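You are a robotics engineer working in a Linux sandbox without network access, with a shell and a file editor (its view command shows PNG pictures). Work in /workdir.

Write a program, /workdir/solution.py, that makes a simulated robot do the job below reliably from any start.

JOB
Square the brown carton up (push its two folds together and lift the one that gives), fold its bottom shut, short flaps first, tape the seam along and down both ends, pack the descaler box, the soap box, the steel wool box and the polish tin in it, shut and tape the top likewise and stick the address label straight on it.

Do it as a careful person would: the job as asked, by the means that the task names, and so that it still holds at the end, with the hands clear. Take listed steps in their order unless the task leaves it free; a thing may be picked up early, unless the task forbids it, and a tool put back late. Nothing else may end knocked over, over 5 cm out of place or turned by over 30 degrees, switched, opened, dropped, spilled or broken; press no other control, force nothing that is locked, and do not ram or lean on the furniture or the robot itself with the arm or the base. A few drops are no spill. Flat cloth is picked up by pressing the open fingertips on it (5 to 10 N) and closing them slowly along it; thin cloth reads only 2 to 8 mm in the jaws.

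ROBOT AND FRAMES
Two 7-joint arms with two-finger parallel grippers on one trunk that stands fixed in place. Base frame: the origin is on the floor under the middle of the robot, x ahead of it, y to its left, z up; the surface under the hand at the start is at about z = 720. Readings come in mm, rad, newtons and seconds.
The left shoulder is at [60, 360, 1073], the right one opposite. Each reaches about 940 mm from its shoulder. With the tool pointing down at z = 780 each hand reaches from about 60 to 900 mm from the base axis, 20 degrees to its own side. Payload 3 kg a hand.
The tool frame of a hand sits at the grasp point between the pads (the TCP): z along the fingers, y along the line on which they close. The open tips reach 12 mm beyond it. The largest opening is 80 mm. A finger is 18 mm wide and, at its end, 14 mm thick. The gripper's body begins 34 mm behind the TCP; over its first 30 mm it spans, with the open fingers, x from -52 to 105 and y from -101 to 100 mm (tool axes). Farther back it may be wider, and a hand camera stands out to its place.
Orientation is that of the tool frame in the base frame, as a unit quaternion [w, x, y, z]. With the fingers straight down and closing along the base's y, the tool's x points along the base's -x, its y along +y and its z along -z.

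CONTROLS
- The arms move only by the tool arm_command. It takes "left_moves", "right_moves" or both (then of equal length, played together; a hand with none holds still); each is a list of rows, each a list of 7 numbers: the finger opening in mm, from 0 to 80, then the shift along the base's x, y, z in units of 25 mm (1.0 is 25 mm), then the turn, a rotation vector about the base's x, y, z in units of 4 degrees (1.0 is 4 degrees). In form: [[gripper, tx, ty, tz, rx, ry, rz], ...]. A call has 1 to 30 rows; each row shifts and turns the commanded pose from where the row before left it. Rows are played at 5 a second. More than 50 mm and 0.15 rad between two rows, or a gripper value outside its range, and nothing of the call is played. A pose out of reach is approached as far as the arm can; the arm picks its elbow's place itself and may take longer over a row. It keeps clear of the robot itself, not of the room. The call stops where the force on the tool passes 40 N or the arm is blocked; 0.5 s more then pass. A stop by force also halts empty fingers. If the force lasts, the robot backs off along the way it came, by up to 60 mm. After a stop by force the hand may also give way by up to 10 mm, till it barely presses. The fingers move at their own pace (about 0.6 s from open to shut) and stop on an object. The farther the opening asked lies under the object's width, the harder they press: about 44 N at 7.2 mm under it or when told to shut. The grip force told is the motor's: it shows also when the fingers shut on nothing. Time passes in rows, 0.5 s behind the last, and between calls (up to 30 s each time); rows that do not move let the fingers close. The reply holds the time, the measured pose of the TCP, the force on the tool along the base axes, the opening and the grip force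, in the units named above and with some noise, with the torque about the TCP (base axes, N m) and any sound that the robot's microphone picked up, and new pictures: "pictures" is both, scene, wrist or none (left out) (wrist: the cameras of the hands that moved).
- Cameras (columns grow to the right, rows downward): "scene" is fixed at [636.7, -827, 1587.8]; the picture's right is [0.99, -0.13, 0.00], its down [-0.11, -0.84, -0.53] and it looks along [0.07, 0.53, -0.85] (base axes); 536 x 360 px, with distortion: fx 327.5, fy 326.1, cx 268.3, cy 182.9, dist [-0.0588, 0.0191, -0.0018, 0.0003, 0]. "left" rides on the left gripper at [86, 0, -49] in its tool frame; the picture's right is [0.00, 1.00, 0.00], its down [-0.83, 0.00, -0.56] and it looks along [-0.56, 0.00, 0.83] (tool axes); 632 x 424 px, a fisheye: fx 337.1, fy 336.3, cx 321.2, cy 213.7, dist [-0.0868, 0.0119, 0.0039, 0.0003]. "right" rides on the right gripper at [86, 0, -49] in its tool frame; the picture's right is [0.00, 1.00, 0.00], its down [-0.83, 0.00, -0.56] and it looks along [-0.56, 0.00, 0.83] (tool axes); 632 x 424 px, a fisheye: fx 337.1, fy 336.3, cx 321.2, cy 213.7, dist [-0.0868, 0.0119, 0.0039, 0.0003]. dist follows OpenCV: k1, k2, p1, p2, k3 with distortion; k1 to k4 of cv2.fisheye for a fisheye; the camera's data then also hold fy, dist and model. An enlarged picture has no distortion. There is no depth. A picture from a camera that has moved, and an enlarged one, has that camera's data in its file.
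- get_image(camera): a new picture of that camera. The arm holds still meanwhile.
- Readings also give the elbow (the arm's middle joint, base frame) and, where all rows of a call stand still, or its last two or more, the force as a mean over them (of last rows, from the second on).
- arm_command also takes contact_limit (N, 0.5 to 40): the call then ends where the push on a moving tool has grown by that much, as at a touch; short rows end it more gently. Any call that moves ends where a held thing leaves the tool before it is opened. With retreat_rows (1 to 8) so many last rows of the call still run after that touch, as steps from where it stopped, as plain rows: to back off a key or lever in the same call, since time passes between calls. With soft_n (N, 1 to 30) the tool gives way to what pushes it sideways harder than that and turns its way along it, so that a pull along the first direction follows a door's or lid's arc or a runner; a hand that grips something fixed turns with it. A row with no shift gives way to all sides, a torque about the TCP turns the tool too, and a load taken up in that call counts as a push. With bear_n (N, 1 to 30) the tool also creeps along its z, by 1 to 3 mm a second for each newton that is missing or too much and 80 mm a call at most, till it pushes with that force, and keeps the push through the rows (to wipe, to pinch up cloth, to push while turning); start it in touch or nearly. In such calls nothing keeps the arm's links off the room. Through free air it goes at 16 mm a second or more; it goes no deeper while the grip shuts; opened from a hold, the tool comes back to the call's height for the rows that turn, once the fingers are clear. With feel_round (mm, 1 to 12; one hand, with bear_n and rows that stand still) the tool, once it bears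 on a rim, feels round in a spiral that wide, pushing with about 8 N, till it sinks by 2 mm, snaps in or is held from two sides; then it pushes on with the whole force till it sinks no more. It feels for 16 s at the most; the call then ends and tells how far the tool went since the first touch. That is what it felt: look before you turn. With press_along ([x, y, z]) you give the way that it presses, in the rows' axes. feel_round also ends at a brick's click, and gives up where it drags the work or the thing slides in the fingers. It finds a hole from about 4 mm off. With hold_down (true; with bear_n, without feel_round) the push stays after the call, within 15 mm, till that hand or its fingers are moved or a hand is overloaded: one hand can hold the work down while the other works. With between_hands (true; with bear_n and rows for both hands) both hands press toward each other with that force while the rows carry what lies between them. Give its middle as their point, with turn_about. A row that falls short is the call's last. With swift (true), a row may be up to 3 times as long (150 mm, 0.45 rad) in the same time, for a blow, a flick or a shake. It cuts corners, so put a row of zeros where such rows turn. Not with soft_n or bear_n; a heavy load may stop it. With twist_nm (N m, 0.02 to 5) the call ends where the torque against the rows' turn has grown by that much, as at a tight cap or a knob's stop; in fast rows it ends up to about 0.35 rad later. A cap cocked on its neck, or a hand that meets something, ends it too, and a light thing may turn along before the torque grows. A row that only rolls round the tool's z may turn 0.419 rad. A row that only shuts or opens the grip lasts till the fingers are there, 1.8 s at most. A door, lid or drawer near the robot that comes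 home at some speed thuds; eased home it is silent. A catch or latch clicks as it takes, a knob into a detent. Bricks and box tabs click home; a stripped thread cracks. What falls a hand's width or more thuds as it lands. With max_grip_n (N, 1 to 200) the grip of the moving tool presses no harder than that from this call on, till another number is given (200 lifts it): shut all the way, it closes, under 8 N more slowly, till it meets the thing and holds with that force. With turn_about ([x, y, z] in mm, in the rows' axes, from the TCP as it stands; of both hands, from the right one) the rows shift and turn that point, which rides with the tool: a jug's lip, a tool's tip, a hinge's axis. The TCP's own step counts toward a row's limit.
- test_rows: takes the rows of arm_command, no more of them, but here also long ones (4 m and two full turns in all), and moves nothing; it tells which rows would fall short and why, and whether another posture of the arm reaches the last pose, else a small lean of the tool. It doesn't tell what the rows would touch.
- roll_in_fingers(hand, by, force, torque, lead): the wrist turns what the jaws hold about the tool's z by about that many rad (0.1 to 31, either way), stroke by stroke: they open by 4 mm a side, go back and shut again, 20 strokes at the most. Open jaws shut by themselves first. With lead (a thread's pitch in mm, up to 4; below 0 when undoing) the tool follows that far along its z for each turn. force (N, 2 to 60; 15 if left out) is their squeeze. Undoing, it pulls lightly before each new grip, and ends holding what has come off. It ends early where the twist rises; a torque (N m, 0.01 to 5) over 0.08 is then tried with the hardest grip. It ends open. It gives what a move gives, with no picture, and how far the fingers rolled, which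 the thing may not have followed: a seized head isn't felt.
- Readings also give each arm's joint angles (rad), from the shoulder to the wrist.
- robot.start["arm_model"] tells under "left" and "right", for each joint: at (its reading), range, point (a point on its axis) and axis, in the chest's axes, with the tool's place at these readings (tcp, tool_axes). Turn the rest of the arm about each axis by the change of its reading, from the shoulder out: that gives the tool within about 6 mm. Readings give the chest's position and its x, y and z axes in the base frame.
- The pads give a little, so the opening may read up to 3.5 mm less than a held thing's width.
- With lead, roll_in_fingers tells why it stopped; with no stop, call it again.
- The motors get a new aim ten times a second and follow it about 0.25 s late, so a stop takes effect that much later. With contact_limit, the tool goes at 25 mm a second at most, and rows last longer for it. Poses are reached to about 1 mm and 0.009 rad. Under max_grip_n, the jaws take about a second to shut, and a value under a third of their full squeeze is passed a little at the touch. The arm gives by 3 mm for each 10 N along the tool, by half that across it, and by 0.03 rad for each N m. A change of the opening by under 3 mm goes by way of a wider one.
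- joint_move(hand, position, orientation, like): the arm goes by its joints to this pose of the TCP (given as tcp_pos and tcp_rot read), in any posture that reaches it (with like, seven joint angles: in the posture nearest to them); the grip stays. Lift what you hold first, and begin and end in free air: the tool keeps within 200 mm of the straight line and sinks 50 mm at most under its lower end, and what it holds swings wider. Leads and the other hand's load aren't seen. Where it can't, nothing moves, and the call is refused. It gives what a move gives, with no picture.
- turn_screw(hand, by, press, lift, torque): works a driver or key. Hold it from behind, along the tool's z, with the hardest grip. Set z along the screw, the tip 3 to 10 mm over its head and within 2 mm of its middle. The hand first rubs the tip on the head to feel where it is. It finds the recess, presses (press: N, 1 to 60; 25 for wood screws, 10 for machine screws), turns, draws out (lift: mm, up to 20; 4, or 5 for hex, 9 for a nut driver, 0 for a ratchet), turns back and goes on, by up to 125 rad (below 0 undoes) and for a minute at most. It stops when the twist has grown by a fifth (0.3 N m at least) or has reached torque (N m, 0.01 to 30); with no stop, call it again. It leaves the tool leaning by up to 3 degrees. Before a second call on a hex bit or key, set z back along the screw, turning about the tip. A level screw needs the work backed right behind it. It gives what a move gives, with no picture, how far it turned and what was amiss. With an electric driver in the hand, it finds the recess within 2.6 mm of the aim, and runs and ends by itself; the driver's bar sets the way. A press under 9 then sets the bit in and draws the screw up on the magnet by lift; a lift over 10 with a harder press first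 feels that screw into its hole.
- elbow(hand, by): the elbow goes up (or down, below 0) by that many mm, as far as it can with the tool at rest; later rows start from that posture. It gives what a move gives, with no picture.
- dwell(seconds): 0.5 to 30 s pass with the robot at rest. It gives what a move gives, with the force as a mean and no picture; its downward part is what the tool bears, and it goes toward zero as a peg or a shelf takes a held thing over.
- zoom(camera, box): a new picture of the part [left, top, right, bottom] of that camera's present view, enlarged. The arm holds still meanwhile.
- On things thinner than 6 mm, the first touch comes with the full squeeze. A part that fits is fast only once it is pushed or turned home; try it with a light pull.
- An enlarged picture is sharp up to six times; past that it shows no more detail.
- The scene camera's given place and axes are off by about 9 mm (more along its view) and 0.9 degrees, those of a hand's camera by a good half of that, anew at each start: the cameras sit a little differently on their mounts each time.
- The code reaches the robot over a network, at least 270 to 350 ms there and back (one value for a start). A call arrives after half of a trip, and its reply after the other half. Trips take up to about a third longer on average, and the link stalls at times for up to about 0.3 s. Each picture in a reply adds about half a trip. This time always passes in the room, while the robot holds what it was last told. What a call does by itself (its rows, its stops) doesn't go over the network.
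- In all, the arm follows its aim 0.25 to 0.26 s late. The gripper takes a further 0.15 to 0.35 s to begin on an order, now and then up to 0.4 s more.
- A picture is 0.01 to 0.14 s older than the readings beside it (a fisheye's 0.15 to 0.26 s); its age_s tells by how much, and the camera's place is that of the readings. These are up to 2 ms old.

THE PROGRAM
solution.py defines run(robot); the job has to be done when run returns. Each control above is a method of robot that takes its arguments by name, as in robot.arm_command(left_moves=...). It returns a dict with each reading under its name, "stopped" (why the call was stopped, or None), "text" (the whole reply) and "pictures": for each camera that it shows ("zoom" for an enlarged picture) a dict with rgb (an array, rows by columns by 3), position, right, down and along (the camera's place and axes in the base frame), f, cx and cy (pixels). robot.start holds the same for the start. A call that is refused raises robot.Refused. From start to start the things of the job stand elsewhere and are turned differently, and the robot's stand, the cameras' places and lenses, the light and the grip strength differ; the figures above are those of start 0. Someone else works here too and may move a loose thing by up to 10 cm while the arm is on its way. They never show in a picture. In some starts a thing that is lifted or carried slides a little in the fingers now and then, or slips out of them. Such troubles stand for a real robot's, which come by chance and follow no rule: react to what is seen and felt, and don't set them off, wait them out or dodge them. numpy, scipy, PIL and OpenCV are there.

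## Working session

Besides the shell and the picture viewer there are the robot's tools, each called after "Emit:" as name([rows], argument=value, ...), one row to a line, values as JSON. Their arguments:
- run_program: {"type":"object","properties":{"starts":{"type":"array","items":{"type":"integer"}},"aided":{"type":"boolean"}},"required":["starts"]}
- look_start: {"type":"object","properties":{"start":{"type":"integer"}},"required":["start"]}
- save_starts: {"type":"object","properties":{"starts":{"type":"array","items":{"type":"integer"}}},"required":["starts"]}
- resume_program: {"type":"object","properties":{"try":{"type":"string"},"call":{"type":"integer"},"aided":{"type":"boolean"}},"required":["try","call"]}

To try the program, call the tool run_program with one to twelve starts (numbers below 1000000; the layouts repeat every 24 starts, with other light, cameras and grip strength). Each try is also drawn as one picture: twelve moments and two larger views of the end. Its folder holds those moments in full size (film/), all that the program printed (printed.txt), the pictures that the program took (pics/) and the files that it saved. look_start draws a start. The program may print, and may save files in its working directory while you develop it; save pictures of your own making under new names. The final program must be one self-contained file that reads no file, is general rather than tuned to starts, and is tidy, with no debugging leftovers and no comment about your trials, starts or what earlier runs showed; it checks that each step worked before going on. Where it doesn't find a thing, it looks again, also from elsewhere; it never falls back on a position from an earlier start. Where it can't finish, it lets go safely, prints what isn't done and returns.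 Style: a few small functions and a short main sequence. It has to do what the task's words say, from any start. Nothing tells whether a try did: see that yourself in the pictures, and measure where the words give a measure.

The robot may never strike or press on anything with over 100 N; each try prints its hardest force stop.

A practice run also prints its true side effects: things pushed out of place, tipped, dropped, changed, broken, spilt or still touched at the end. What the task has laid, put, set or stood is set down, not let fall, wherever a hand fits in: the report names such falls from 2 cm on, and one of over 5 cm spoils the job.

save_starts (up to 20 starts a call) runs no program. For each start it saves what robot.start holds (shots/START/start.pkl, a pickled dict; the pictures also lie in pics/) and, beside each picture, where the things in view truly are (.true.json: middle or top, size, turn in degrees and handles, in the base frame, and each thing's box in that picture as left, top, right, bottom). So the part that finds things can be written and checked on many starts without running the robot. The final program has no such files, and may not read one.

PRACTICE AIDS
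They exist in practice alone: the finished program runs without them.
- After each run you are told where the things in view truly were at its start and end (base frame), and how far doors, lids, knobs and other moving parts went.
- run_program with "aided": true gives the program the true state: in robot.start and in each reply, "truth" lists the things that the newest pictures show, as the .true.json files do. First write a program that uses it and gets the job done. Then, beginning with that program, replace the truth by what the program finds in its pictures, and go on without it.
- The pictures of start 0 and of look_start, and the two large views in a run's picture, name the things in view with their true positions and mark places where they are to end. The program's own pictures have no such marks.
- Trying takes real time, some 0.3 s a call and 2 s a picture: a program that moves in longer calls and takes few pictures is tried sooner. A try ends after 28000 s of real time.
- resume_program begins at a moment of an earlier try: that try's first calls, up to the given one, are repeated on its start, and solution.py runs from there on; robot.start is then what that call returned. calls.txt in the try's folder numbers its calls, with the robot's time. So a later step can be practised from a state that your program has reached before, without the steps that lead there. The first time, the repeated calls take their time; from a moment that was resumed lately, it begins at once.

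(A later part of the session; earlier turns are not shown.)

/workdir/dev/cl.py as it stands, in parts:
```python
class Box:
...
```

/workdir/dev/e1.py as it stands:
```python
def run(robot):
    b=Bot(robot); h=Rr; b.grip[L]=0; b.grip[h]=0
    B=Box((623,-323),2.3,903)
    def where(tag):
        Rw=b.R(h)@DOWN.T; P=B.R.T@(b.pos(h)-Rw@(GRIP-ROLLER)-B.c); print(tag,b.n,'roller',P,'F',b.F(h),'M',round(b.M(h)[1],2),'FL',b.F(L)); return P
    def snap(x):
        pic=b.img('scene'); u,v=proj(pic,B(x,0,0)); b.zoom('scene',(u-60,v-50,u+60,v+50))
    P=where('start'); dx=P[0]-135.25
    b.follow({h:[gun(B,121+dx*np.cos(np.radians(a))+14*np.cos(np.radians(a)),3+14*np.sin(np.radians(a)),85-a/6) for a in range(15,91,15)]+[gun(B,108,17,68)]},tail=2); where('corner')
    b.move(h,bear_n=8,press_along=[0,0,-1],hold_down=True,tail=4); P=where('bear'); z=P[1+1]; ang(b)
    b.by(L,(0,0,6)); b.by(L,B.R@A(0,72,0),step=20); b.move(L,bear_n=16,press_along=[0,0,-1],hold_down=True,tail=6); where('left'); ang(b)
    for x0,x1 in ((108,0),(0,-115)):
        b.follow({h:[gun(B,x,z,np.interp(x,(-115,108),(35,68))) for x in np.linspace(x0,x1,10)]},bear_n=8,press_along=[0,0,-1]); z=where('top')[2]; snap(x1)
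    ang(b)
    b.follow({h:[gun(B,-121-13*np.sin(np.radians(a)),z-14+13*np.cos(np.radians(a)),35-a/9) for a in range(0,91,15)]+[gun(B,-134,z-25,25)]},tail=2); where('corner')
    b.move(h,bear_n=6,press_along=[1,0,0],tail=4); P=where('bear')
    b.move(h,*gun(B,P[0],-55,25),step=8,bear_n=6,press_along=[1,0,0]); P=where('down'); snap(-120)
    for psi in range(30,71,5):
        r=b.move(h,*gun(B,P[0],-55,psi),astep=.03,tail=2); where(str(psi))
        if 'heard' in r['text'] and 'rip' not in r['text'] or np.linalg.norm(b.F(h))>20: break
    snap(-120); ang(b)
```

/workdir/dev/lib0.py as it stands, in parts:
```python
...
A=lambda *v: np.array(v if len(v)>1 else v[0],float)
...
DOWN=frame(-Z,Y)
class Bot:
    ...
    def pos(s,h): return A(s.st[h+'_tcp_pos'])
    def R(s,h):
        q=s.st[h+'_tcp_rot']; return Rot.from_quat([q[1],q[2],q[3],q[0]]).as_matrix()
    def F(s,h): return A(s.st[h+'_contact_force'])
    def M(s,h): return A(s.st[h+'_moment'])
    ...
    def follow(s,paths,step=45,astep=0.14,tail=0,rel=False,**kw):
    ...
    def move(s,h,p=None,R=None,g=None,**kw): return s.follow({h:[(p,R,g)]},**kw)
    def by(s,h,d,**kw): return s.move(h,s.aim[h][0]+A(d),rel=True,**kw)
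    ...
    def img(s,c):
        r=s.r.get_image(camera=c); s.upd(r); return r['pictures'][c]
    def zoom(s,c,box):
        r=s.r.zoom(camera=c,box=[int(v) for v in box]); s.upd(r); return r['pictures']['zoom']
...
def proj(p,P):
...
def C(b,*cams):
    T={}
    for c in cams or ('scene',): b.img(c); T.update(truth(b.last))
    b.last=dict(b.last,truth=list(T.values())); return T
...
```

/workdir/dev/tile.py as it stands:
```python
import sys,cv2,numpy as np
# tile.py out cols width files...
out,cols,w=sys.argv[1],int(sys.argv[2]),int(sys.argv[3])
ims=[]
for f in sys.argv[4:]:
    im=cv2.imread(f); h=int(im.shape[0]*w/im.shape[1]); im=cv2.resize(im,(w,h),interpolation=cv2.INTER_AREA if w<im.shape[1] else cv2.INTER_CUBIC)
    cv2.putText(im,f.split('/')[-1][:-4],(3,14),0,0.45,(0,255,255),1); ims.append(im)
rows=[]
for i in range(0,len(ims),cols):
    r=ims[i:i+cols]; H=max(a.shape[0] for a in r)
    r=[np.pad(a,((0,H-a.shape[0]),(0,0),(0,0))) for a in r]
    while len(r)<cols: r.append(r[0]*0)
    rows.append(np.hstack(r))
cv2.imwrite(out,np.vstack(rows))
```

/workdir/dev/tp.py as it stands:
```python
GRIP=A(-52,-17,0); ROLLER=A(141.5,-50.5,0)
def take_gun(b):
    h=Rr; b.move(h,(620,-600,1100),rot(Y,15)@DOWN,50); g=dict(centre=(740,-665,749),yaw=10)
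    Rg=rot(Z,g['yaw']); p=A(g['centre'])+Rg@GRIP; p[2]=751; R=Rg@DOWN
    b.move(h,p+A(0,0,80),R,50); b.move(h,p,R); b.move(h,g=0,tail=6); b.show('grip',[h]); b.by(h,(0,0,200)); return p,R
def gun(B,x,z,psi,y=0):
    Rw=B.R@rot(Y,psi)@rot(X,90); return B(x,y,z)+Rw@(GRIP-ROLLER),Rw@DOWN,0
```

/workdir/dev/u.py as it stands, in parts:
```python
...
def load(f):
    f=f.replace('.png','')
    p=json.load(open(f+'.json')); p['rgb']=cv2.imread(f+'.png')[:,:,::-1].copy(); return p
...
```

Emit:
resume_program(try="runs/034_start21", call=144, aided=true)

```text
start 21: the program ran to its end; ended at 321 s after 29 calls; force stops 0; side effects: parcel back bottom is still touched; parcel front bottom is still touched; parcel gun is still touched; picture: runs/035_start21/film.png
truly, at the start (base frame, mm): brown carton middle [710.0, -250.0, 722.0], turned -90.0 degrees; descaler box middle [735.0, 70.0, 751.0], turned 0.0 degrees; brown carton inside top [665.0, -250.0, 808.0], turned -90.0 degrees; soap box middle [625.0, 70.0, 742.0], turned 0.0 degrees; steel wool box middle [735.0, -22.0, 747.0], turned 0.0 degrees; polish tin middle [625.0, -22.0, 741.0], turned -90.0 degrees; address label middle [884.0, 25.0, 795.0], turned -90.0 degrees; brown carton back bottom flap middle [616.0, -420.0, 732.0], turned to 0.0 degrees (shut 90.0, open 0.0); brown carton back wall middle [710.0, -420.0, 732.0], turned to 178.0 degrees (shut 90.0, open 0.0); grey board middle [680.0, 25.0, 723.0], turned -90.0 degrees; brown carton front bottom flap middle [616.0, -250.0, 722.0], turned to 0.0 degrees (shut 90.0, open 0.0); brown carton left bottom flap middle [620.0, -215.0, 729.0], turned to 0.0 degrees (shut 90.0, open 0.0); brown carton left wall middle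 [710.0, -215.0, 729.0], turned to 2.0 degrees (shut 90.0, open 0.0); brown carton back top flap middle [804.0, -420.0, 732.0], turned to 0.0 degrees (shut 90.0, open 0.0); orange t-shirt middle [678.0, 315.0, 751.0]; brown carton front top flap middle [804.0, -250.0, 722.0], turned to 0.0 degrees (shut 90.0, open 0.0)
truly, at the end (base frame, mm): brown carton middle [599.0, -346.0, 856.0], turned -11.0 degrees; descaler box middle [735.0, 70.0, 751.0], turned 0.0 degrees; soap box middle [625.0, 70.0, 742.0], turned 0.0 degrees; steel wool box middle [735.0, -22.0, 747.0], turned 0.0 degrees; address label middle [884.0, 25.0, 795.0], turned -90.0 degrees; brown carton back bottom flap middle [631.0, -218.0, 904.0], turned to 90.3 degrees (shut 90.0, open 0.0); brown carton front bottom flap middle [608.0, -302.0, 905.0], turned to 90.4 degrees (shut 90.0, open 0.0); brown carton left bottom flap middle [542.0, -246.0, 898.0], turned to 94.2 degrees (shut 90.0, open 0.0); blue tape gun middle [491.0, -324.0, 1026.0], turned 4.0 degrees; brown carton right bottom flap middle [697.0, -274.0, 899.0], turned to 92.6 degrees (shut 90.0, open 0.0); brown carton back wall middle [639.0, -177.0, 852.0], turned to 92.1 degrees (shut 90.0, open 0.0); brown carton left wall middle [499.0, -237.0, 854.0], turned to 87.9 degrees (shut 90.0, open 0.0); brown carton right wall middle [739.0, -285.0, 854.0], turned to 87.9 degrees (shut 90.0, open 0.0); brown carton left top flap middle [499.0, -239.0, 764.0], turned to 0.0 degrees (shut 90.0, open 0.0); grey board middle [680.0, 25.0, 723.0], turned -90.0 degrees; label feeder middle [910.0, 25.0, 757.0], turned -90.0 degrees
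truly, parts that move: brown carton back bottom flap turns from 90 (shut) to 0 (open) degrees: 0 at the start, 0 to 90.4 on the way, 90.3 at the end; brown carton back wall turns from 90 (shut) to 0 (open) degrees: 178 at the start, 92.1 to 178 on the way, 92.1 at the end; brown carton front bottom flap turns from 90 (shut) to 0 (open) degrees: 0 at the start, 0 to 90.4 on the way, 90.4 at the end; brown carton left bottom flap turns from 90 (shut) to 0 (open) degrees: 0 at the start, 0 to 95.1 on the way, 94.2 at the end; brown carton left wall turns from 90 (shut) to 0 (open) degrees: 2 at the start, 2 to 87.9 on the way, 87.9 at the end; brown carton back top flap turns from 90 (shut) to 0 (open) degrees: 0 at the start, 0 to 17.3 on the way, 17.3 at the end; brown carton front top flap turns from 90 (shut) to 0 (open) degrees: 0 at the start, -3.9 to 1.5 on the way, -3.9 at the end; brown carton right bottom flap turns from 90 (shut) to 0 (open) degrees: 92.6 at the start, 92.6 to 92.6 on the way, 92.6 at the end
start 0 roller [134.4  -1.6  -1.8] F [ 5.7  0.5 -5.1] M -0.88 FL [-0.9  1.  17.5]
corner 1 roller [102.9   2.4  17.7] F [0.3 0.3 4.8] M -0.33 FL [-0.1  0.  15.9]
bear 2 roller [103.    2.3  17.7] F [ 0.9 -0.5  4.1] M -0.18 FL [-1.2  0.2 16.7]
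   T ([623.0, -409.0, 856.0], 2.0, 90) {'frontB': 90, 'backB': 90, 'leftB': 95, 'rightB': 93, 'backwall': 92, 'leftwall': 88, 'rightwall': 88, 'frontT': 1}
  TXT 5 ['heard: rip']
left 6 roller [105.1   1.8  15.3] F [ 2.3 -0.5  2.1] M -0.54 FL [-1.7 -2.1 16.6]
   T ([599.0, -346.0, 856.0], -11.0, 91) {'backB': 90, 'frontB': 90, 'leftB': 94, 'rightB': 93, 'backwall': 92, 'leftwall': 88, 'rightwall': 88, 'backT': 17, 'frontT': -4}
  TXT 8 ['heard: snap']
top 8 roller [-3.8 -0.5 17.4] F [-0.6 -0.1 -3.2] M 0.16 FL [-3.  -0.7 16.4]
top 11 roller [-115.7    0.7   17.7] F [ 0.   0.1 -2.2] M 0.07 FL [-4.1  0.6 16.9]
   T ([599.0, -346.0, 856.0], -11.0, 91) {'backB': 90, 'frontB': 90, 'leftB': 94, 'rightB': 93, 'backwall': 92, 'leftwall': 88, 'rightwall': 88, 'frontT': -4}
  SHORT 15 right 2 3 [-0.64, -0.08, -0.01, 2.75, 0.94, 1.87, -0.81]
corner 15 roller [-129.1   -0.3    2.9] F [-0.7  0.1  5.4] M -1.34 FL [-2.8 -0.5 16. ]
bear 16 roller [-125.4   -1.1    2.7] F [-1.2 -1.4  6.1] M -1.34 FL [-2.   0.6 17.2]
down 17 roller [-120.1   -0.3  -50.7] F [-1.   0.   9.5] M -2.11 FL [-1.8  0.2 16. ]
30 20 roller [-118.    -0.8  -53.5] F [-1.7 -0.1  9.5] M -2.18 FL [-2.5 -0.7 16.3]
35 21 roller [-120.4   -0.2  -54.3] F [-1.1 -1.2 10.4] M -2.4 FL [-1.5 -1.2 15.6]
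40 22 roller [-119.1    1.5  -53.8] F [-1.  -0.6 12.1] M -2.64 FL [-2.4 -0.4 14.9]
45 23 roller [-118.5    0.9  -53.5] F [ 0.5  0.5 12.7] M -2.73 FL [-1.  -0.5 15.9]
50 24 roller [-118.1    0.   -53.7] F [-1.4  0.5 15. ] M -2.96 FL [-1.6 -0.6 15.9]
55 25 roller [-118.3    0.1  -53.6] F [-0.7  1.2 17. ] M -3.25 FL [-0.9 -1.4 15.3]
60 26 roller [-118.5    0.7  -53. ] F [-3.   0.9 21.5] M -3.57 FL [ 0.1 -1.5 15.3]
   T ([599.0, -346.0, 856.0], -11.0, 91) {'backB': 90, 'frontB': 90, 'leftB': 94, 'rightB': 93, 'backwall': 92, 'leftwall': 88, 'rightwall': 88, 'frontT': -4}
```

```bash
cd /workdir; sed -i "s/b.by(L,(0,0,6)); b.by(L,B.R@A(0,72,0),step=20); b.move(L,bear_n=16/b.show('before',[L]); b.by(L,(0,0,22),tail=2); b.show('lift',[L]); b.by(L,B.R@A(0,72,0),step=20); b.by(L,(0,0,-25),contact_limit=4); b.move(L,bear_n=16/" dev/e1.py; cat dev/lib0.py dev/cl.py dev/tp.py dev/e1.py > solution.py
```

```text
(no output)
```

Emit:
resume_program(try="runs/034_start21", call=144, aided=true)

```text
start 21: the program ran to its end; ended at 318 s after 28 calls; force stops 0; side effects: parcel back bottom is still touched; parcel gun is still touched; picture: runs/036_start21/film.png
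truly, at the start (base frame, mm): brown carton middle [710.0, -250.0, 722.0], turned -90.0 degrees; descaler box middle [735.0, 70.0, 751.0], turned 0.0 degrees; brown carton inside top [665.0, -250.0, 808.0], turned -90.0 degrees; soap box middle [625.0, 70.0, 742.0], turned 0.0 degrees; steel wool box middle [735.0, -22.0, 747.0], turned 0.0 degrees; polish tin middle [625.0, -22.0, 741.0], turned -90.0 degrees; address label middle [884.0, 25.0, 795.0], turned -90.0 degrees; brown carton back bottom flap middle [616.0, -420.0, 732.0], turned to 0.0 degrees (shut 90.0, open 0.0); brown carton back wall middle [710.0, -420.0, 732.0], turned to 178.0 degrees (shut 90.0, open 0.0); grey board middle [680.0, 25.0, 723.0], turned -90.0 degrees; brown carton front bottom flap middle [616.0, -250.0, 722.0], turned to 0.0 degrees (shut 90.0, open 0.0); brown carton left bottom flap middle [620.0, -215.0, 729.0], turned to 0.0 degrees (shut 90.0, open 0.0); brown carton left wall middle [710.0, -215.0, 729.0], turned to 2.0 degrees (shut 90.0, open 0.0); brown carton back top flap middle [804.0, -420.0, 732.0], turned to 0.0 degrees (shut 90.0, open 0.0); orange t-shirt middle [678.0, 315.0, 751.0]; brown carton front top flap middle [804.0, -250.0, 722.0], turned to 0.0 degrees (shut 90.0, open 0.0)
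truly, at the end (base frame, mm): brown carton middle [629.0, -407.0, 856.0], turned 3.0 degrees; descaler box middle [735.0, 70.0, 751.0], turned 0.0 degrees; brown carton inside top [624.0, -320.0, 901.0], turned 3.0 degrees; soap box middle [625.0, 70.0, 742.0], turned 0.0 degrees; steel wool box middle [735.0, -22.0, 747.0], turned 0.0 degrees; address label middle [884.0, 25.0, 795.0], turned -90.0 degrees; brown carton back bottom flap middle [627.0, -276.0, 907.0], turned to 90.3 degrees (shut 90.0, open 0.0); brown carton back wall middle [625.0, -233.0, 856.0], turned to 92.1 degrees (shut 90.0, open 0.0); blue tape gun middle [438.0, -325.0, 988.0], turned 8.0 degrees; brown carton left bottom flap middle [548.0, -326.0, 901.0], turned to 93.4 degrees (shut 90.0, open 0.0); brown carton front bottom flap middle [626.0, -364.0, 907.0], turned to 90.2 degrees (shut 90.0, open 0.0); brown carton right bottom flap middle [705.0, -314.0, 901.0], turned to 92.6 degrees (shut 90.0, open 0.0); brown carton left wall middle [505.0, -327.0, 856.0], turned to 87.9 degrees (shut 90.0, open 0.0); brown carton right wall middle [748.0, -313.0, 856.0], turned to 87.9 degrees (shut 90.0, open 0.0); brown carton left top flap middle [505.0, -327.0, 766.0], turned to 0.0 degrees (shut 90.0, open 0.0); grey board middle [680.0, 25.0, 723.0], turned -90.0 degrees
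truly, parts that move: brown carton back bottom flap turns from 90 (shut) to 0 (open) degrees: 0 at the start, 0 to 90.4 on the way, 90.3 at the end; brown carton back wall turns from 90 (shut) to 0 (open) degrees: 178 at the start, 92.1 to 178 on the way, 92.1 at the end; brown carton front bottom flap turns from 90 (shut) to 0 (open) degrees: 0 at the start, 0 to 90.4 on the way, 90.2 at the end; brown carton left bottom flap turns from 90 (shut) to 0 (open) degrees: 0 at the start, 0 to 95.1 on the way, 93.4 at the end; brown carton left wall turns from 90 (shut) to 0 (open) degrees: 2 at the start, 2 to 87.9 on the way, 87.9 at the end; brown carton back top flap turns from 90 (shut) to 0 (open) degrees: 0 at the start, 0 to 0.8 on the way, 0.7 at the end; brown carton front top flap turns from 90 (shut) to 0 (open) degrees: 0 at the start, 0 to 0 on the way, 0 at the end; brown carton right bottom flap turns from 90 (shut) to 0 (open) degrees: 92.6 at the start, 92.6 to 92.6 on the way, 92.6 at the end
start 0 roller [134.4  -1.6  -1.8] F [ 5.7  0.5 -5.1] M -0.88 FL [-0.9  1.  17.5]
corner 1 roller [103.1   1.8  17.7] F [0.3 0.1 5.1] M -0.33 FL [-0.1  0.6 15.9]
bear 2 roller [103.    1.8  17.8] F [-0.2  1.   2.4] M -0.23 FL [-1.4  0.5 16.8]
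   T ([623.0, -409.0, 856.0], 2.0, 90) {'frontB': 90, 'backB': 90, 'leftB': 95, 'rightB': 93, 'backwall': 92, 'leftwall': 88, 'rightwall': 88}
[3] before l [ 602.8 -325.2  922.6] F [-1.4  0.5 16.8] M [-0.03, 0.05, 0.01] g 0.1
[4] lift l [ 601.4 -324.5  933.9] F [ 0.4 -0.5  0. ] M [0.01, -0.02, -0.01] g 0.1
  STOP 6 touch
left 7 roller [103.4   2.3  18. ] F [-0.1  0.7  3.3] M -0.25 FL [-1.3 -1.  16.4]
   T ([623.0, -409.0, 856.0], 2.0, 90) {'backB': 90, 'backwall': 92, 'leftB': 93, 'frontB': 90, 'rightB': 93, 'leftwall': 88, 'rightwall': 88}
  TXT 9 ['heard: rip']
top 9 roller [-2.6 -0.7 18.2] F [ 0.1  0.5 -3.8] M 0.23 FL [-1.8  0.4 16.4]
  TXT 12 ['heard: snap, rip, snap, rip']
top 12 roller [-114.8    0.6   18.2] F [-0.3  0.2 -4.5] M 0.29 FL [-0.7  0.8 17.2]
   T ([623.0, -409.0, 856.0], 2.0, 90) {'backB': 90, 'backwall': 92, 'leftB': 93, 'frontB': 90, 'rightB': 93, 'leftwall': 88, 'rightwall': 88}
  TXT 16 ['heard: rip']
corner 16 roller [-133.4    0.6   -7. ] F [-0.3  0.1 -5.1] M 0.37 FL [ 3.1  0.2 17. ]
bear 17 roller [-133.   -0.  -10.] F [-5.2 -0.3 -3.5] M 0.75 FL [ 3.5 -0.7 15.4]
down 18 roller [-132.5    1.9  -55. ] F [-5.4  0.  -3.4] M 0.94 FL [ 2.9 -0.7 15.5]
30 21 roller [-132.5   -0.3  -55.2] F [-7.3 -0.6 -4.1] M 1.09 FL [ 3.  -0.2 16.6]
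35 22 roller [-132.    -0.3  -55.4] F [-4.  -0.5 -4.8] M 0.91 FL [ 2.  -0.1 15.3]
40 23 roller [-131.9   -0.5  -54.2] F [-4.2 -0.6 -4. ] M 0.99 FL [ 2.8  0.3 16.7]
45 24 roller [-131.6   -0.1  -54.6] F [-3.4 -0.3 -4.5] M 0.81 FL [ 2.8  0.3 16.8]
  TXT 25 ['heard: snap']
50 25 roller [-133.3   -0.4  -55.1] F [-4.5  0.6 -3.9] M 0.9 FL [ 3.2  0.  16.3]
   T ([629.0, -407.0, 856.0], 3.0, 90) {'backB': 90, 'backwall': 92, 'leftB': 93, 'frontB': 90, 'rightB': 93, 'leftwall': 88, 'rightwall': 88}
```

```bash
cd /workdir; ls runs/036_start21/pics | grep png | tr '\n' ' '; tail -29 runs/036_start21/calls.txt | tr '\n' ';'; python3 dev/tile.py view/a.png 3 600 runs/036_start21/pics/*zoom.png
```

```text
187_zoom.png 190_scene.png 195_scene.png 197_scene.png 198_zoom.png 200_scene.png 201_zoom.png 202_scene.png 206_scene.png 207_zoom.png 213_scene.png 214_zoom.png 215_scene.png 144 278.8 s zoom;145 281.6 s arm_command;146 283.4 s arm_command;147 283.7 s get_image;148 285.3 s arm_command;149 286.9 s arm_command;150 288.6 s arm_command;151 290.8 s arm_command;152 291.1 s get_image;153 294.1 s arm_command;154 294.4 s get_image;155 294.9 s zoom;156 297.8 s arm_command;157 298.1 s get_image;158 298.6 s zoom;159 299.1 s get_image;160 302.0 s arm_command;161 303.9 s arm_command;162 305.9 s arm_command;163 306.2 s get_image;164 306.7 s zoom;165 308.6 s arm_command;166 310.4 s arm_command;167 312.5 s arm_command;168 314.5 s arm_command;169 316.4 s arm_command;170 316.7 s get_image;171 317.2 s zoom;172 317.7 s get_image;
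```

View /workdir/view/a.png

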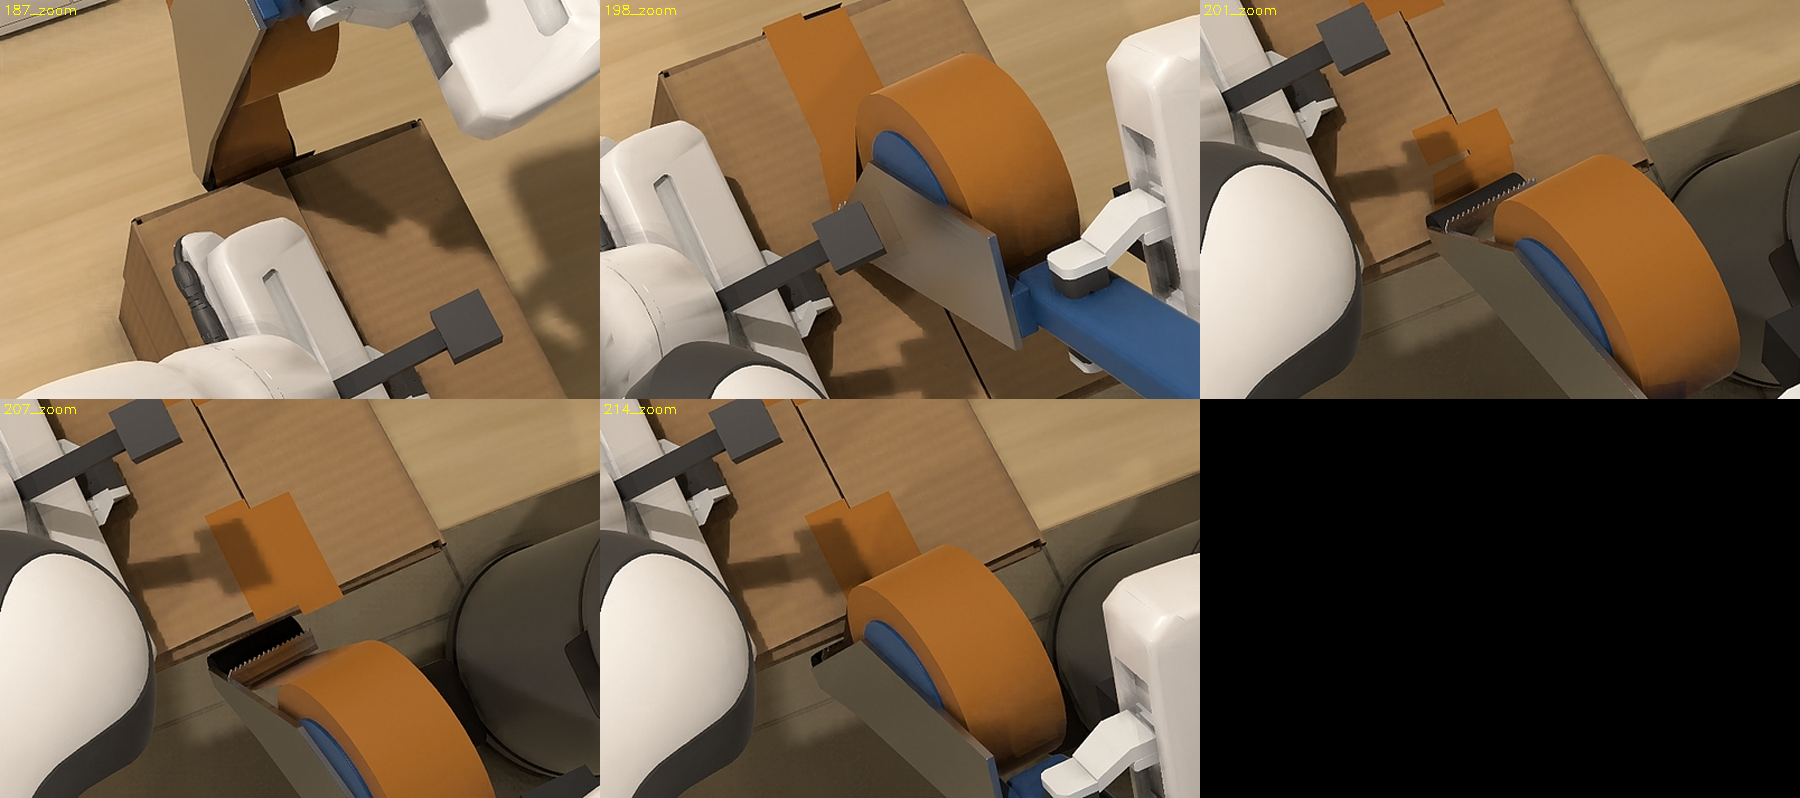

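```bash
cd /workdir
cat > dev/e1.py <<'E'
def run(robot):
    b=Bot(robot); h=Rr; b.grip[L]=0; b.grip[h]=0
    B=Box((623,-323),2.3,903)
    def where(tag):
        Rw=b.R(h)@DOWN.T; P=B.R.T@(b.pos(h)-Rw@(GRIP-ROLLER)-B.c); print(tag,b.n,'roller',P,'F',b.F(h),'M',round(b.M(h)[1],2),'FL',b.F(L)); return P
    def snap(x):
        pic=b.img('scene'); u,v=proj(pic,B(x,0,0)); b.zoom('scene',(u-60,v-50,u+60,v+50))
    dn=dict(bear_n=8,press_along=[0,0,-1],hold_down=True)
    P=where('start'); b.aim[h]=gun(B,P[0],P[2],68)[:2]
    b.follow({h:[gun(B,P[0]-(68-a)/2,P[2],a) for a in np.linspace(68,46,9)[1:]]},rel=True,**dn); P=where('turned')
    for i in range(4):
        b.by(h,B.R@A(-(P[0]+112)/4,0,0),step=7,**dn); z=where('top')[2]
    snap(-60)
E
cat dev/lib0.py dev/cl.py dev/tp.py dev/e1.py > solution.py
```

```text
(no output)
```

Emit:
resume_program(try="runs/036_start21", call=151, aided=true)

```text
start 21: the program ran to its end; ended at 304 s after 7 calls; force stops 0; side effects: parcel back bottom is still touched; parcel gun is still touched; picture: runs/037_start21/film.png
truly, at the start (base frame, mm): brown carton middle [710.0, -250.0, 722.0], turned -90.0 degrees; descaler box middle [735.0, 70.0, 751.0], turned 0.0 degrees; brown carton inside top [665.0, -250.0, 808.0], turned -90.0 degrees; soap box middle [625.0, 70.0, 742.0], turned 0.0 degrees; steel wool box middle [735.0, -22.0, 747.0], turned 0.0 degrees; polish tin middle [625.0, -22.0, 741.0], turned -90.0 degrees; address label middle [884.0, 25.0, 795.0], turned -90.0 degrees; brown carton back bottom flap middle [616.0, -420.0, 732.0], turned to 0.0 degrees (shut 90.0, open 0.0); brown carton back wall middle [710.0, -420.0, 732.0], turned to 178.0 degrees (shut 90.0, open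 0.0); grey board middle [680.0, 25.0, 723.0], turned -90.0 degrees; brown carton front bottom flap middle [616.0, -250.0, 722.0], turned to 0.0 degrees (shut 90.0, open 0.0); brown carton left bottom flap middle [620.0, -215.0, 729.0], turned to 0.0 degrees (shut 90.0, open 0.0); brown carton left wall middle [710.0, -215.0, 729.0], turned to 2.0 degrees (shut 90.0, open 0.0); brown carton back top flap middle [804.0, -420.0, 732.0], turned to 0.0 degrees (shut 90.0, open 0.0); orange t-shirt middle [678.0, 315.0, 751.0]; brown carton front top flap middle [804.0, -250.0, 722.0], turned to 0.0 degrees (shut 90.0, open 0.0)
truly, at the end (base frame, mm): brown carton middle [623.0, -409.0, 856.0], turned 2.0 degrees; descaler box middle [735.0, 70.0, 751.0], turned 0.0 degrees; brown carton inside top [619.0, -322.0, 901.0], turned 2.0 degrees; soap box middle [625.0, 70.0, 742.0], turned 0.0 degrees; steel wool box middle [735.0, -22.0, 747.0], turned 0.0 degrees; address label middle [884.0, 25.0, 795.0], turned -90.0 degrees; brown carton back bottom flap middle [624.0, -278.0, 907.0], turned to 90.3 degrees (shut 90.0, open 0.0); brown carton back wall middle [622.0, -235.0, 856.0], turned to 92.2 degrees (shut 90.0, open 0.0); blue tape gun middle [454.0, -325.0, 1056.0], turned 8.0 degrees; brown carton left bottom flap middle [544.0, -326.0, 901.0], turned to 93.4 degrees (shut 90.0, open 0.0); brown carton front bottom flap middle [621.0, -365.0, 907.0], turned to 90.4 degrees (shut 90.0, open 0.0); brown carton right bottom flap middle [701.0, -317.0, 901.0], turned to 92.6 degrees (shut 90.0, open 0.0); brown carton left wall middle [501.0, -326.0, 856.0], turned to 87.8 degrees (shut 90.0, open 0.0); brown carton right wall middle [744.0, -317.0, 856.0],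 turned to 87.8 degrees (shut 90.0, open 0.0); brown carton left top flap middle [501.0, -326.0, 766.0], turned to 0.0 degrees (shut 90.0, open 0.0); grey board middle [680.0, 25.0, 723.0], turned -90.0 degrees
truly, parts that move: brown carton back bottom flap turns from 90 (shut) to 0 (open) degrees: 0 at the start, 0 to 90.4 on the way, 90.3 at the end; brown carton back wall turns from 90 (shut) to 0 (open) degrees: 178 at the start, 92.2 to 178 on the way, 92.2 at the end; brown carton front bottom flap turns from 90 (shut) to 0 (open) degrees: 0 at the start, 0 to 90.4 on the way, 90.4 at the end; brown carton left bottom flap turns from 90 (shut) to 0 (open) degrees: 0 at the start, 0 to 95.1 on the way, 93.4 at the end; brown carton left wall turns from 90 (shut) to 0 (open) degrees: 2 at the start, 2 to 87.8 on the way, 87.8 at the end; brown carton back top flap turns from 90 (shut) to 0 (open) degrees: 0 at the start, 0 to 0.8 on the way, 0.8 at the end; brown carton front top flap turns from 90 (shut) to 0 (open) degrees: 0 at the start, 0 to 0 on the way, 0 at the end; brown carton right bottom flap turns from 90 (shut) to 0 (open) degrees: 92.6 at the start, 92.6 to 92.6 on the way, 92.6 at the end
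start 0 roller [103.3   2.7  18.1] F [1.7 0.9 3.5] M -0.23 FL [-0.2 -0.2 17.2]
turned 1 roller [91.9  3.8 22.4] F [ 0.9  0.1 -1.1] M -0.05 FL [-1.6 -0.5 16.6]
  TXT 2 ['heard: snap, rip']
top 2 roller [45.2 -0.4 17.4] F [0.4 0.5 4.6] M -0.74 FL [-1.4  0.4 16.3]
  TXT 3 ['heard: rip']
top 3 roller [-4.7  0.1 17. ] F [ 0.6 -0.3  5. ] M -0.97 FL [-0.3 -0.3 16.6]
  TXT 4 ['heard: rip, rip']
top 4 roller [-56.1  -1.   16.8] F [0.7 0.9 6.3] M -1.05 FL [-1.6 -0.1 15.7]
  TXT 5 ['heard: rip, rip']
top 5 roller [-106.8   -0.6   16.8] F [ 0.7 -0.9  6.5] M -1.03 FL [-1.1 -0.1 16.3]
```

```bash
cd /workdir; ls runs/037_start21/pics | grep png | tr '\n' ' '; python3 dev/tile.py view/a.png 2 800 $(ls runs/037_start21/pics/*zoom.png | tail -1) runs/037_start21/film/11*.png
```

```text
202_scene.png 203_zoom.png 
```

View /workdir/view/a.png

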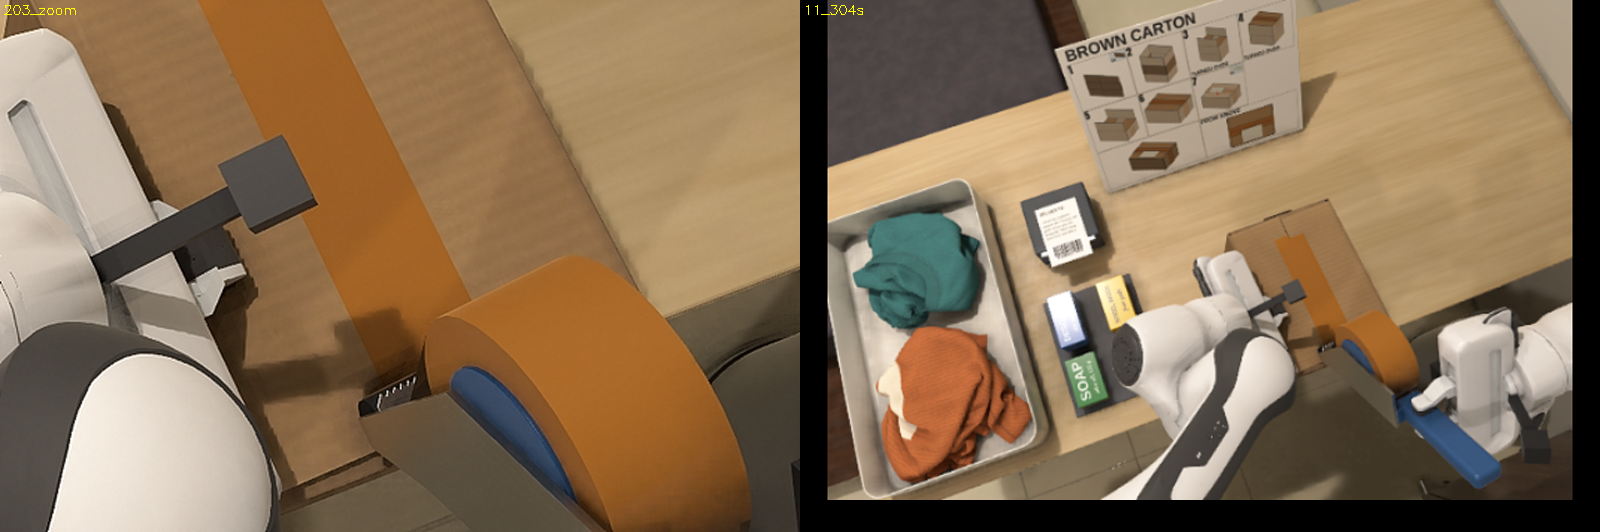

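```bash
cd /workdir; cat > dev/e1.py <<'E'
def run(robot):
    b=Bot(robot); h=Rr; b.grip[L]=0; b.grip[h]=0
    B=Box((623,-323),2.3,903)
    def where(tag):
        Rw=b.R(h)@DOWN.T; P=B.R.T@(b.pos(h)-Rw@(GRIP-ROLLER)-B.c); print(tag,b.n,P,'Fz %.1f'%(b.F(h)[2]+4.5),'M',round(b.M(h)[1],2)); return P
    P=where('start'); x,z=P[0],P[2]; b.aim[h]=gun(B,x,z,68)[:2]
    def go(dx,dz,psi):
        nonlocal x,z
        x+=dx; z+=dz; b.move(h,*gun(B,x,z,psi),rel=True,step=7,astep=.04,tail=2); where(str(psi))
    for i in range(2): go(-15,0,68)
    for psi in (62,56,50,44,38): go(-12,-.3,psi)
    b.img(h)
    for i in range(8): go(-14,2,38)
    b.img(h); pic=b.img('scene'); u,v=proj(pic,B(0,0,0)); b.zoom('scene',(u-70,v-60,u+70,v+60))
E
cat dev/lib0.py dev/cl.py dev/tp.py dev/e1.py > solution.py
```

```text
(no output)
```

Emit:
resume_program(try="runs/036_start21", call=151, aided=true)

```text
start 21: the program ran to its end; ended at 322 s after 19 calls; force stops 0; side effects: parcel back bottom is still touched; parcel gun is still touched; picture: runs/038_start21/film.png
truly, at the start (base frame, mm): brown carton middle [710.0, -250.0, 722.0], turned -90.0 degrees; descaler box middle [735.0, 70.0, 751.0], turned 0.0 degrees; brown carton inside top [665.0, -250.0, 808.0], turned -90.0 degrees; soap box middle [625.0, 70.0, 742.0], turned 0.0 degrees; steel wool box middle [735.0, -22.0, 747.0], turned 0.0 degrees; polish tin middle [625.0, -22.0, 741.0], turned -90.0 degrees; address label middle [884.0, 25.0, 795.0], turned -90.0 degrees; brown carton back bottom flap middle [616.0, -420.0, 732.0], turned to 0.0 degrees (shut 90.0, open 0.0); brown carton back wall middle [710.0, -420.0, 732.0], turned to 178.0 degrees (shut 90.0, open 0.0); grey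 board middle [680.0, 25.0, 723.0], turned -90.0 degrees; brown carton front bottom flap middle [616.0, -250.0, 722.0], turned to 0.0 degrees (shut 90.0, open 0.0); brown carton left bottom flap middle [620.0, -215.0, 729.0], turned to 0.0 degrees (shut 90.0, open 0.0); brown carton left wall middle [710.0, -215.0, 729.0], turned to 2.0 degrees (shut 90.0, open 0.0); brown carton back top flap middle [804.0, -420.0, 732.0], turned to 0.0 degrees (shut 90.0, open 0.0); orange t-shirt middle [678.0, 315.0, 751.0]; brown carton front top flap middle [804.0, -250.0, 722.0], turned to 0.0 degrees (shut 90.0, open 0.0)
truly, at the end (base frame, mm): brown carton middle [623.0, -409.0, 856.0], turned 2.0 degrees; descaler box middle [735.0, 70.0, 751.0], turned 0.0 degrees; brown carton inside top [620.0, -322.0, 901.0], turned 2.0 degrees; soap box middle [625.0, 70.0, 742.0], turned 0.0 degrees; steel wool box middle [735.0, -22.0, 747.0], turned 0.0 degrees; address label middle [884.0, 25.0, 795.0], turned -90.0 degrees; brown carton back bottom flap middle [624.0, -278.0, 907.0], turned to 90.3 degrees (shut 90.0, open 0.0); brown carton back wall middle [622.0, -235.0, 856.0], turned to 92.2 degrees (shut 90.0, open 0.0); blue tape gun middle [449.0, -323.0, 1061.0], turned 8.0 degrees; brown carton left bottom flap middle [544.0, -327.0, 901.0], turned to 93.4 degrees (shut 90.0, open 0.0); brown carton front bottom flap middle [621.0, -366.0, 913.0], turned to 82.6 degrees (shut 90.0, open 0.0); brown carton right bottom flap middle [701.0, -317.0, 901.0], turned to 92.6 degrees (shut 90.0, open 0.0); brown carton left wall middle [501.0, -327.0, 856.0], turned to 87.8 degrees (shut 90.0, open 0.0); brown carton right wall middle [744.0, -317.0, 856.0], turned to 87.8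 degrees (shut 90.0, open 0.0); grey board middle [680.0, 25.0, 723.0], turned -90.0 degrees; label feeder middle [910.0, 25.0, 757.0], turned -90.0 degrees
truly, parts that move: brown carton back bottom flap turns from 90 (shut) to 0 (open) degrees: 0 at the start, 0 to 90.4 on the way, 90.3 at the end; brown carton back wall turns from 90 (shut) to 0 (open) degrees: 178 at the start, 92.2 to 178 on the way, 92.2 at the end; brown carton front bottom flap turns from 90 (shut) to 0 (open) degrees: 0 at the start, 0 to 90.2 on the way, 82.6 at the end; brown carton left bottom flap turns from 90 (shut) to 0 (open) degrees: 0 at the start, 0 to 93.4 on the way, 93.4 at the end; brown carton left wall turns from 90 (shut) to 0 (open) degrees: 2 at the start, 2 to 87.8 on the way, 87.8 at the end; brown carton back top flap turns from 90 (shut) to 0 (open) degrees: 0 at the start, 0 to 0 on the way, 0 at the end; brown carton front top flap turns from 90 (shut) to 0 (open) degrees: 0 at the start, 0 to 0 on the way, 0 at the end; brown carton right bottom flap turns from 90 (shut) to 0 (open) degrees: 92.6 at the start, 92.6 to 92.6 on the way, 92.6 at the end
start 0 [103.3   2.7  18.1] Fz 8.0 M -0.23
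68 1 [88.2  2.6 18. ] Fz 7.6 M -0.23
68 2 [74.3  3.7 18. ] Fz 6.8 M -0.26
62 3 [62.9  5.4 17.8] Fz 8.0 M -0.43
56 4 [51.4  3.9 17.6] Fz 7.7 M -0.38
50 5 [41.5  3.  17.2] Fz 9.0 M -0.84
44 6 [29.3  4.  17.4] Fz 8.4 M -0.85
  TXT 7 ['heard: snap']
38 7 [16.3  5.4 17.2] Fz 7.7 M -0.79
38 9 [ 1.   4.5 16.8] Fz 7.3 M -0.65
38 10 [-13.9   2.6  16.9] Fz 4.3 M -0.29
38 11 [-29.2   2.2  17.4] Fz 2.3 M -0.01
38 12 [-42.6   2.1  20.1] Fz 3.4 M -0.04
38 13 [-57.1   1.5  23.3] Fz 2.5 M -0.05
38 14 [-71.3   2.5  24.4] Fz 2.5 M 0.03
38 15 [-84.1   3.4  26.9] Fz 1.8 M -0.01
38 16 [-98.2   2.1  28.4] Fz 2.7 M 0.04
```

```bash
cd /workdir; ls runs/038_start21/pics | grep png | tr '\n' ' '; python3 dev/tile.py view/a.png 3 620 runs/038_start21/pics/*right.png $(ls runs/038_start21/pics/*zoom.png | tail -1)
```

```text
205_right.png 214_right.png 215_scene.png 216_zoom.png 
```

View /workdir/view/a.png

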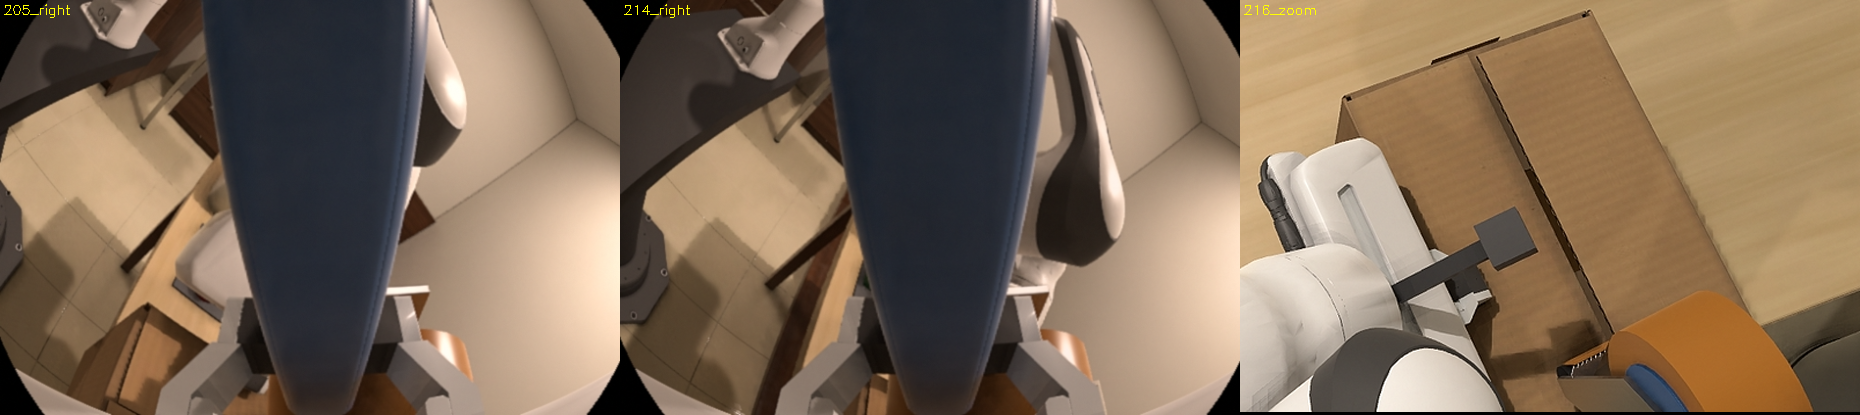

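```bash
cd /workdir; python3 - <<'E'
import json,glob
for r in ('019','020','021','033','034','035','036','037','038'):
    for f in sorted(glob.glob(f'runs/{r}_start21/pics/*.true.json')):
        for t in json.load(open(f))['things']:
            if 'gun' in t['name']: print(f[5:8],f.split('/')[-1][:-10],t['centre'],t['yaw'],t['tilt'],t.get('handles'))
E
ls runs/034_start21/pics runs/038_start21/pics; cat runs/038_start21/pics/205_right.json
```

```text
runs/034_start21/pics:
174_scene.json
174_scene.png
175_zoom.json
175_zoom.png
178_scene.json
178_scene.png
179_zoom.json
179_zoom.png
183_scene.json
183_scene.png
184_zoom.json
184_zoom.png

runs/038_start21/pics:
205_right.json
205_right.png
214_right.json
214_right.png
215_scene.json
215_scene.png
216_zoom.json
216_zoom.png
{"position": [443.2, -378.3, 1119.1], "right": [0.6189, 0.0271, 0.7849], "down": [0.6788, -0.5213, -0.5172], "along": [0.3952, 0.853, -0.3411], "f": 337.1, "cx": 321.2, "cy": 213.7, "fy": 336.3, "dist": [-0.0868, 0.0119, 0.0039, 0.0003], "model": "fisheye", "age_s": 0.19}
```

```bash
cd /workdir; cat > dev/e1.py <<'E'
def run(robot):
    b=Bot(robot); h=Rr; b.grip[L]=0; b.grip[h]=0
    B=Box((623,-323),2.3,903)
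    def where(tag):
        Rw=b.R(h)@DOWN.T; P=B.R.T@(b.pos(h)-Rw@(GRIP-ROLLER)-B.c); print(tag,b.n,P,'Fz %.1f'%(b.F(h)[2]+4.5),'M',np.round(b.M(h),2).tolist()); return P
    def tg():
        t=C(b).get('blue tape gun')
        if t: Rw=b.R(h)@DOWN.T; print('gun',t['yaw'],t['tilt'],Rw.T@(A(t['centre'])-b.pos(h))+GRIP,Rw.T@(A(t['handles'][0])-b.pos(h))+GRIP)
    P=where('start'); tg(); x,y,z=P; b.aim[h]=gun(B,x,z,68,y)[:2]
    def go(dx,dy,dz,psi):
        nonlocal x,y,z
        x+=dx; y+=dy; z+=dz; b.move(h,*gun(B,x,z,psi,y),rel=True,step=7,astep=.04,tail=2); where(str(psi))
    go(-15,-12,0,68)
    for psi in (62,56,50,44,38): go(-12,0,-.3,psi)
    tg()
    for i in range(8): go(-14,0,1,38)
    tg(); pic=b.img('scene'); u,v=proj(pic,B(0,0,0)); b.zoom('scene',(u-70,v-60,u+70,v+60))
E
cat dev/lib0.py dev/cl.py dev/tp.py dev/e1.py > solution.py
```

```text
(no output)
```

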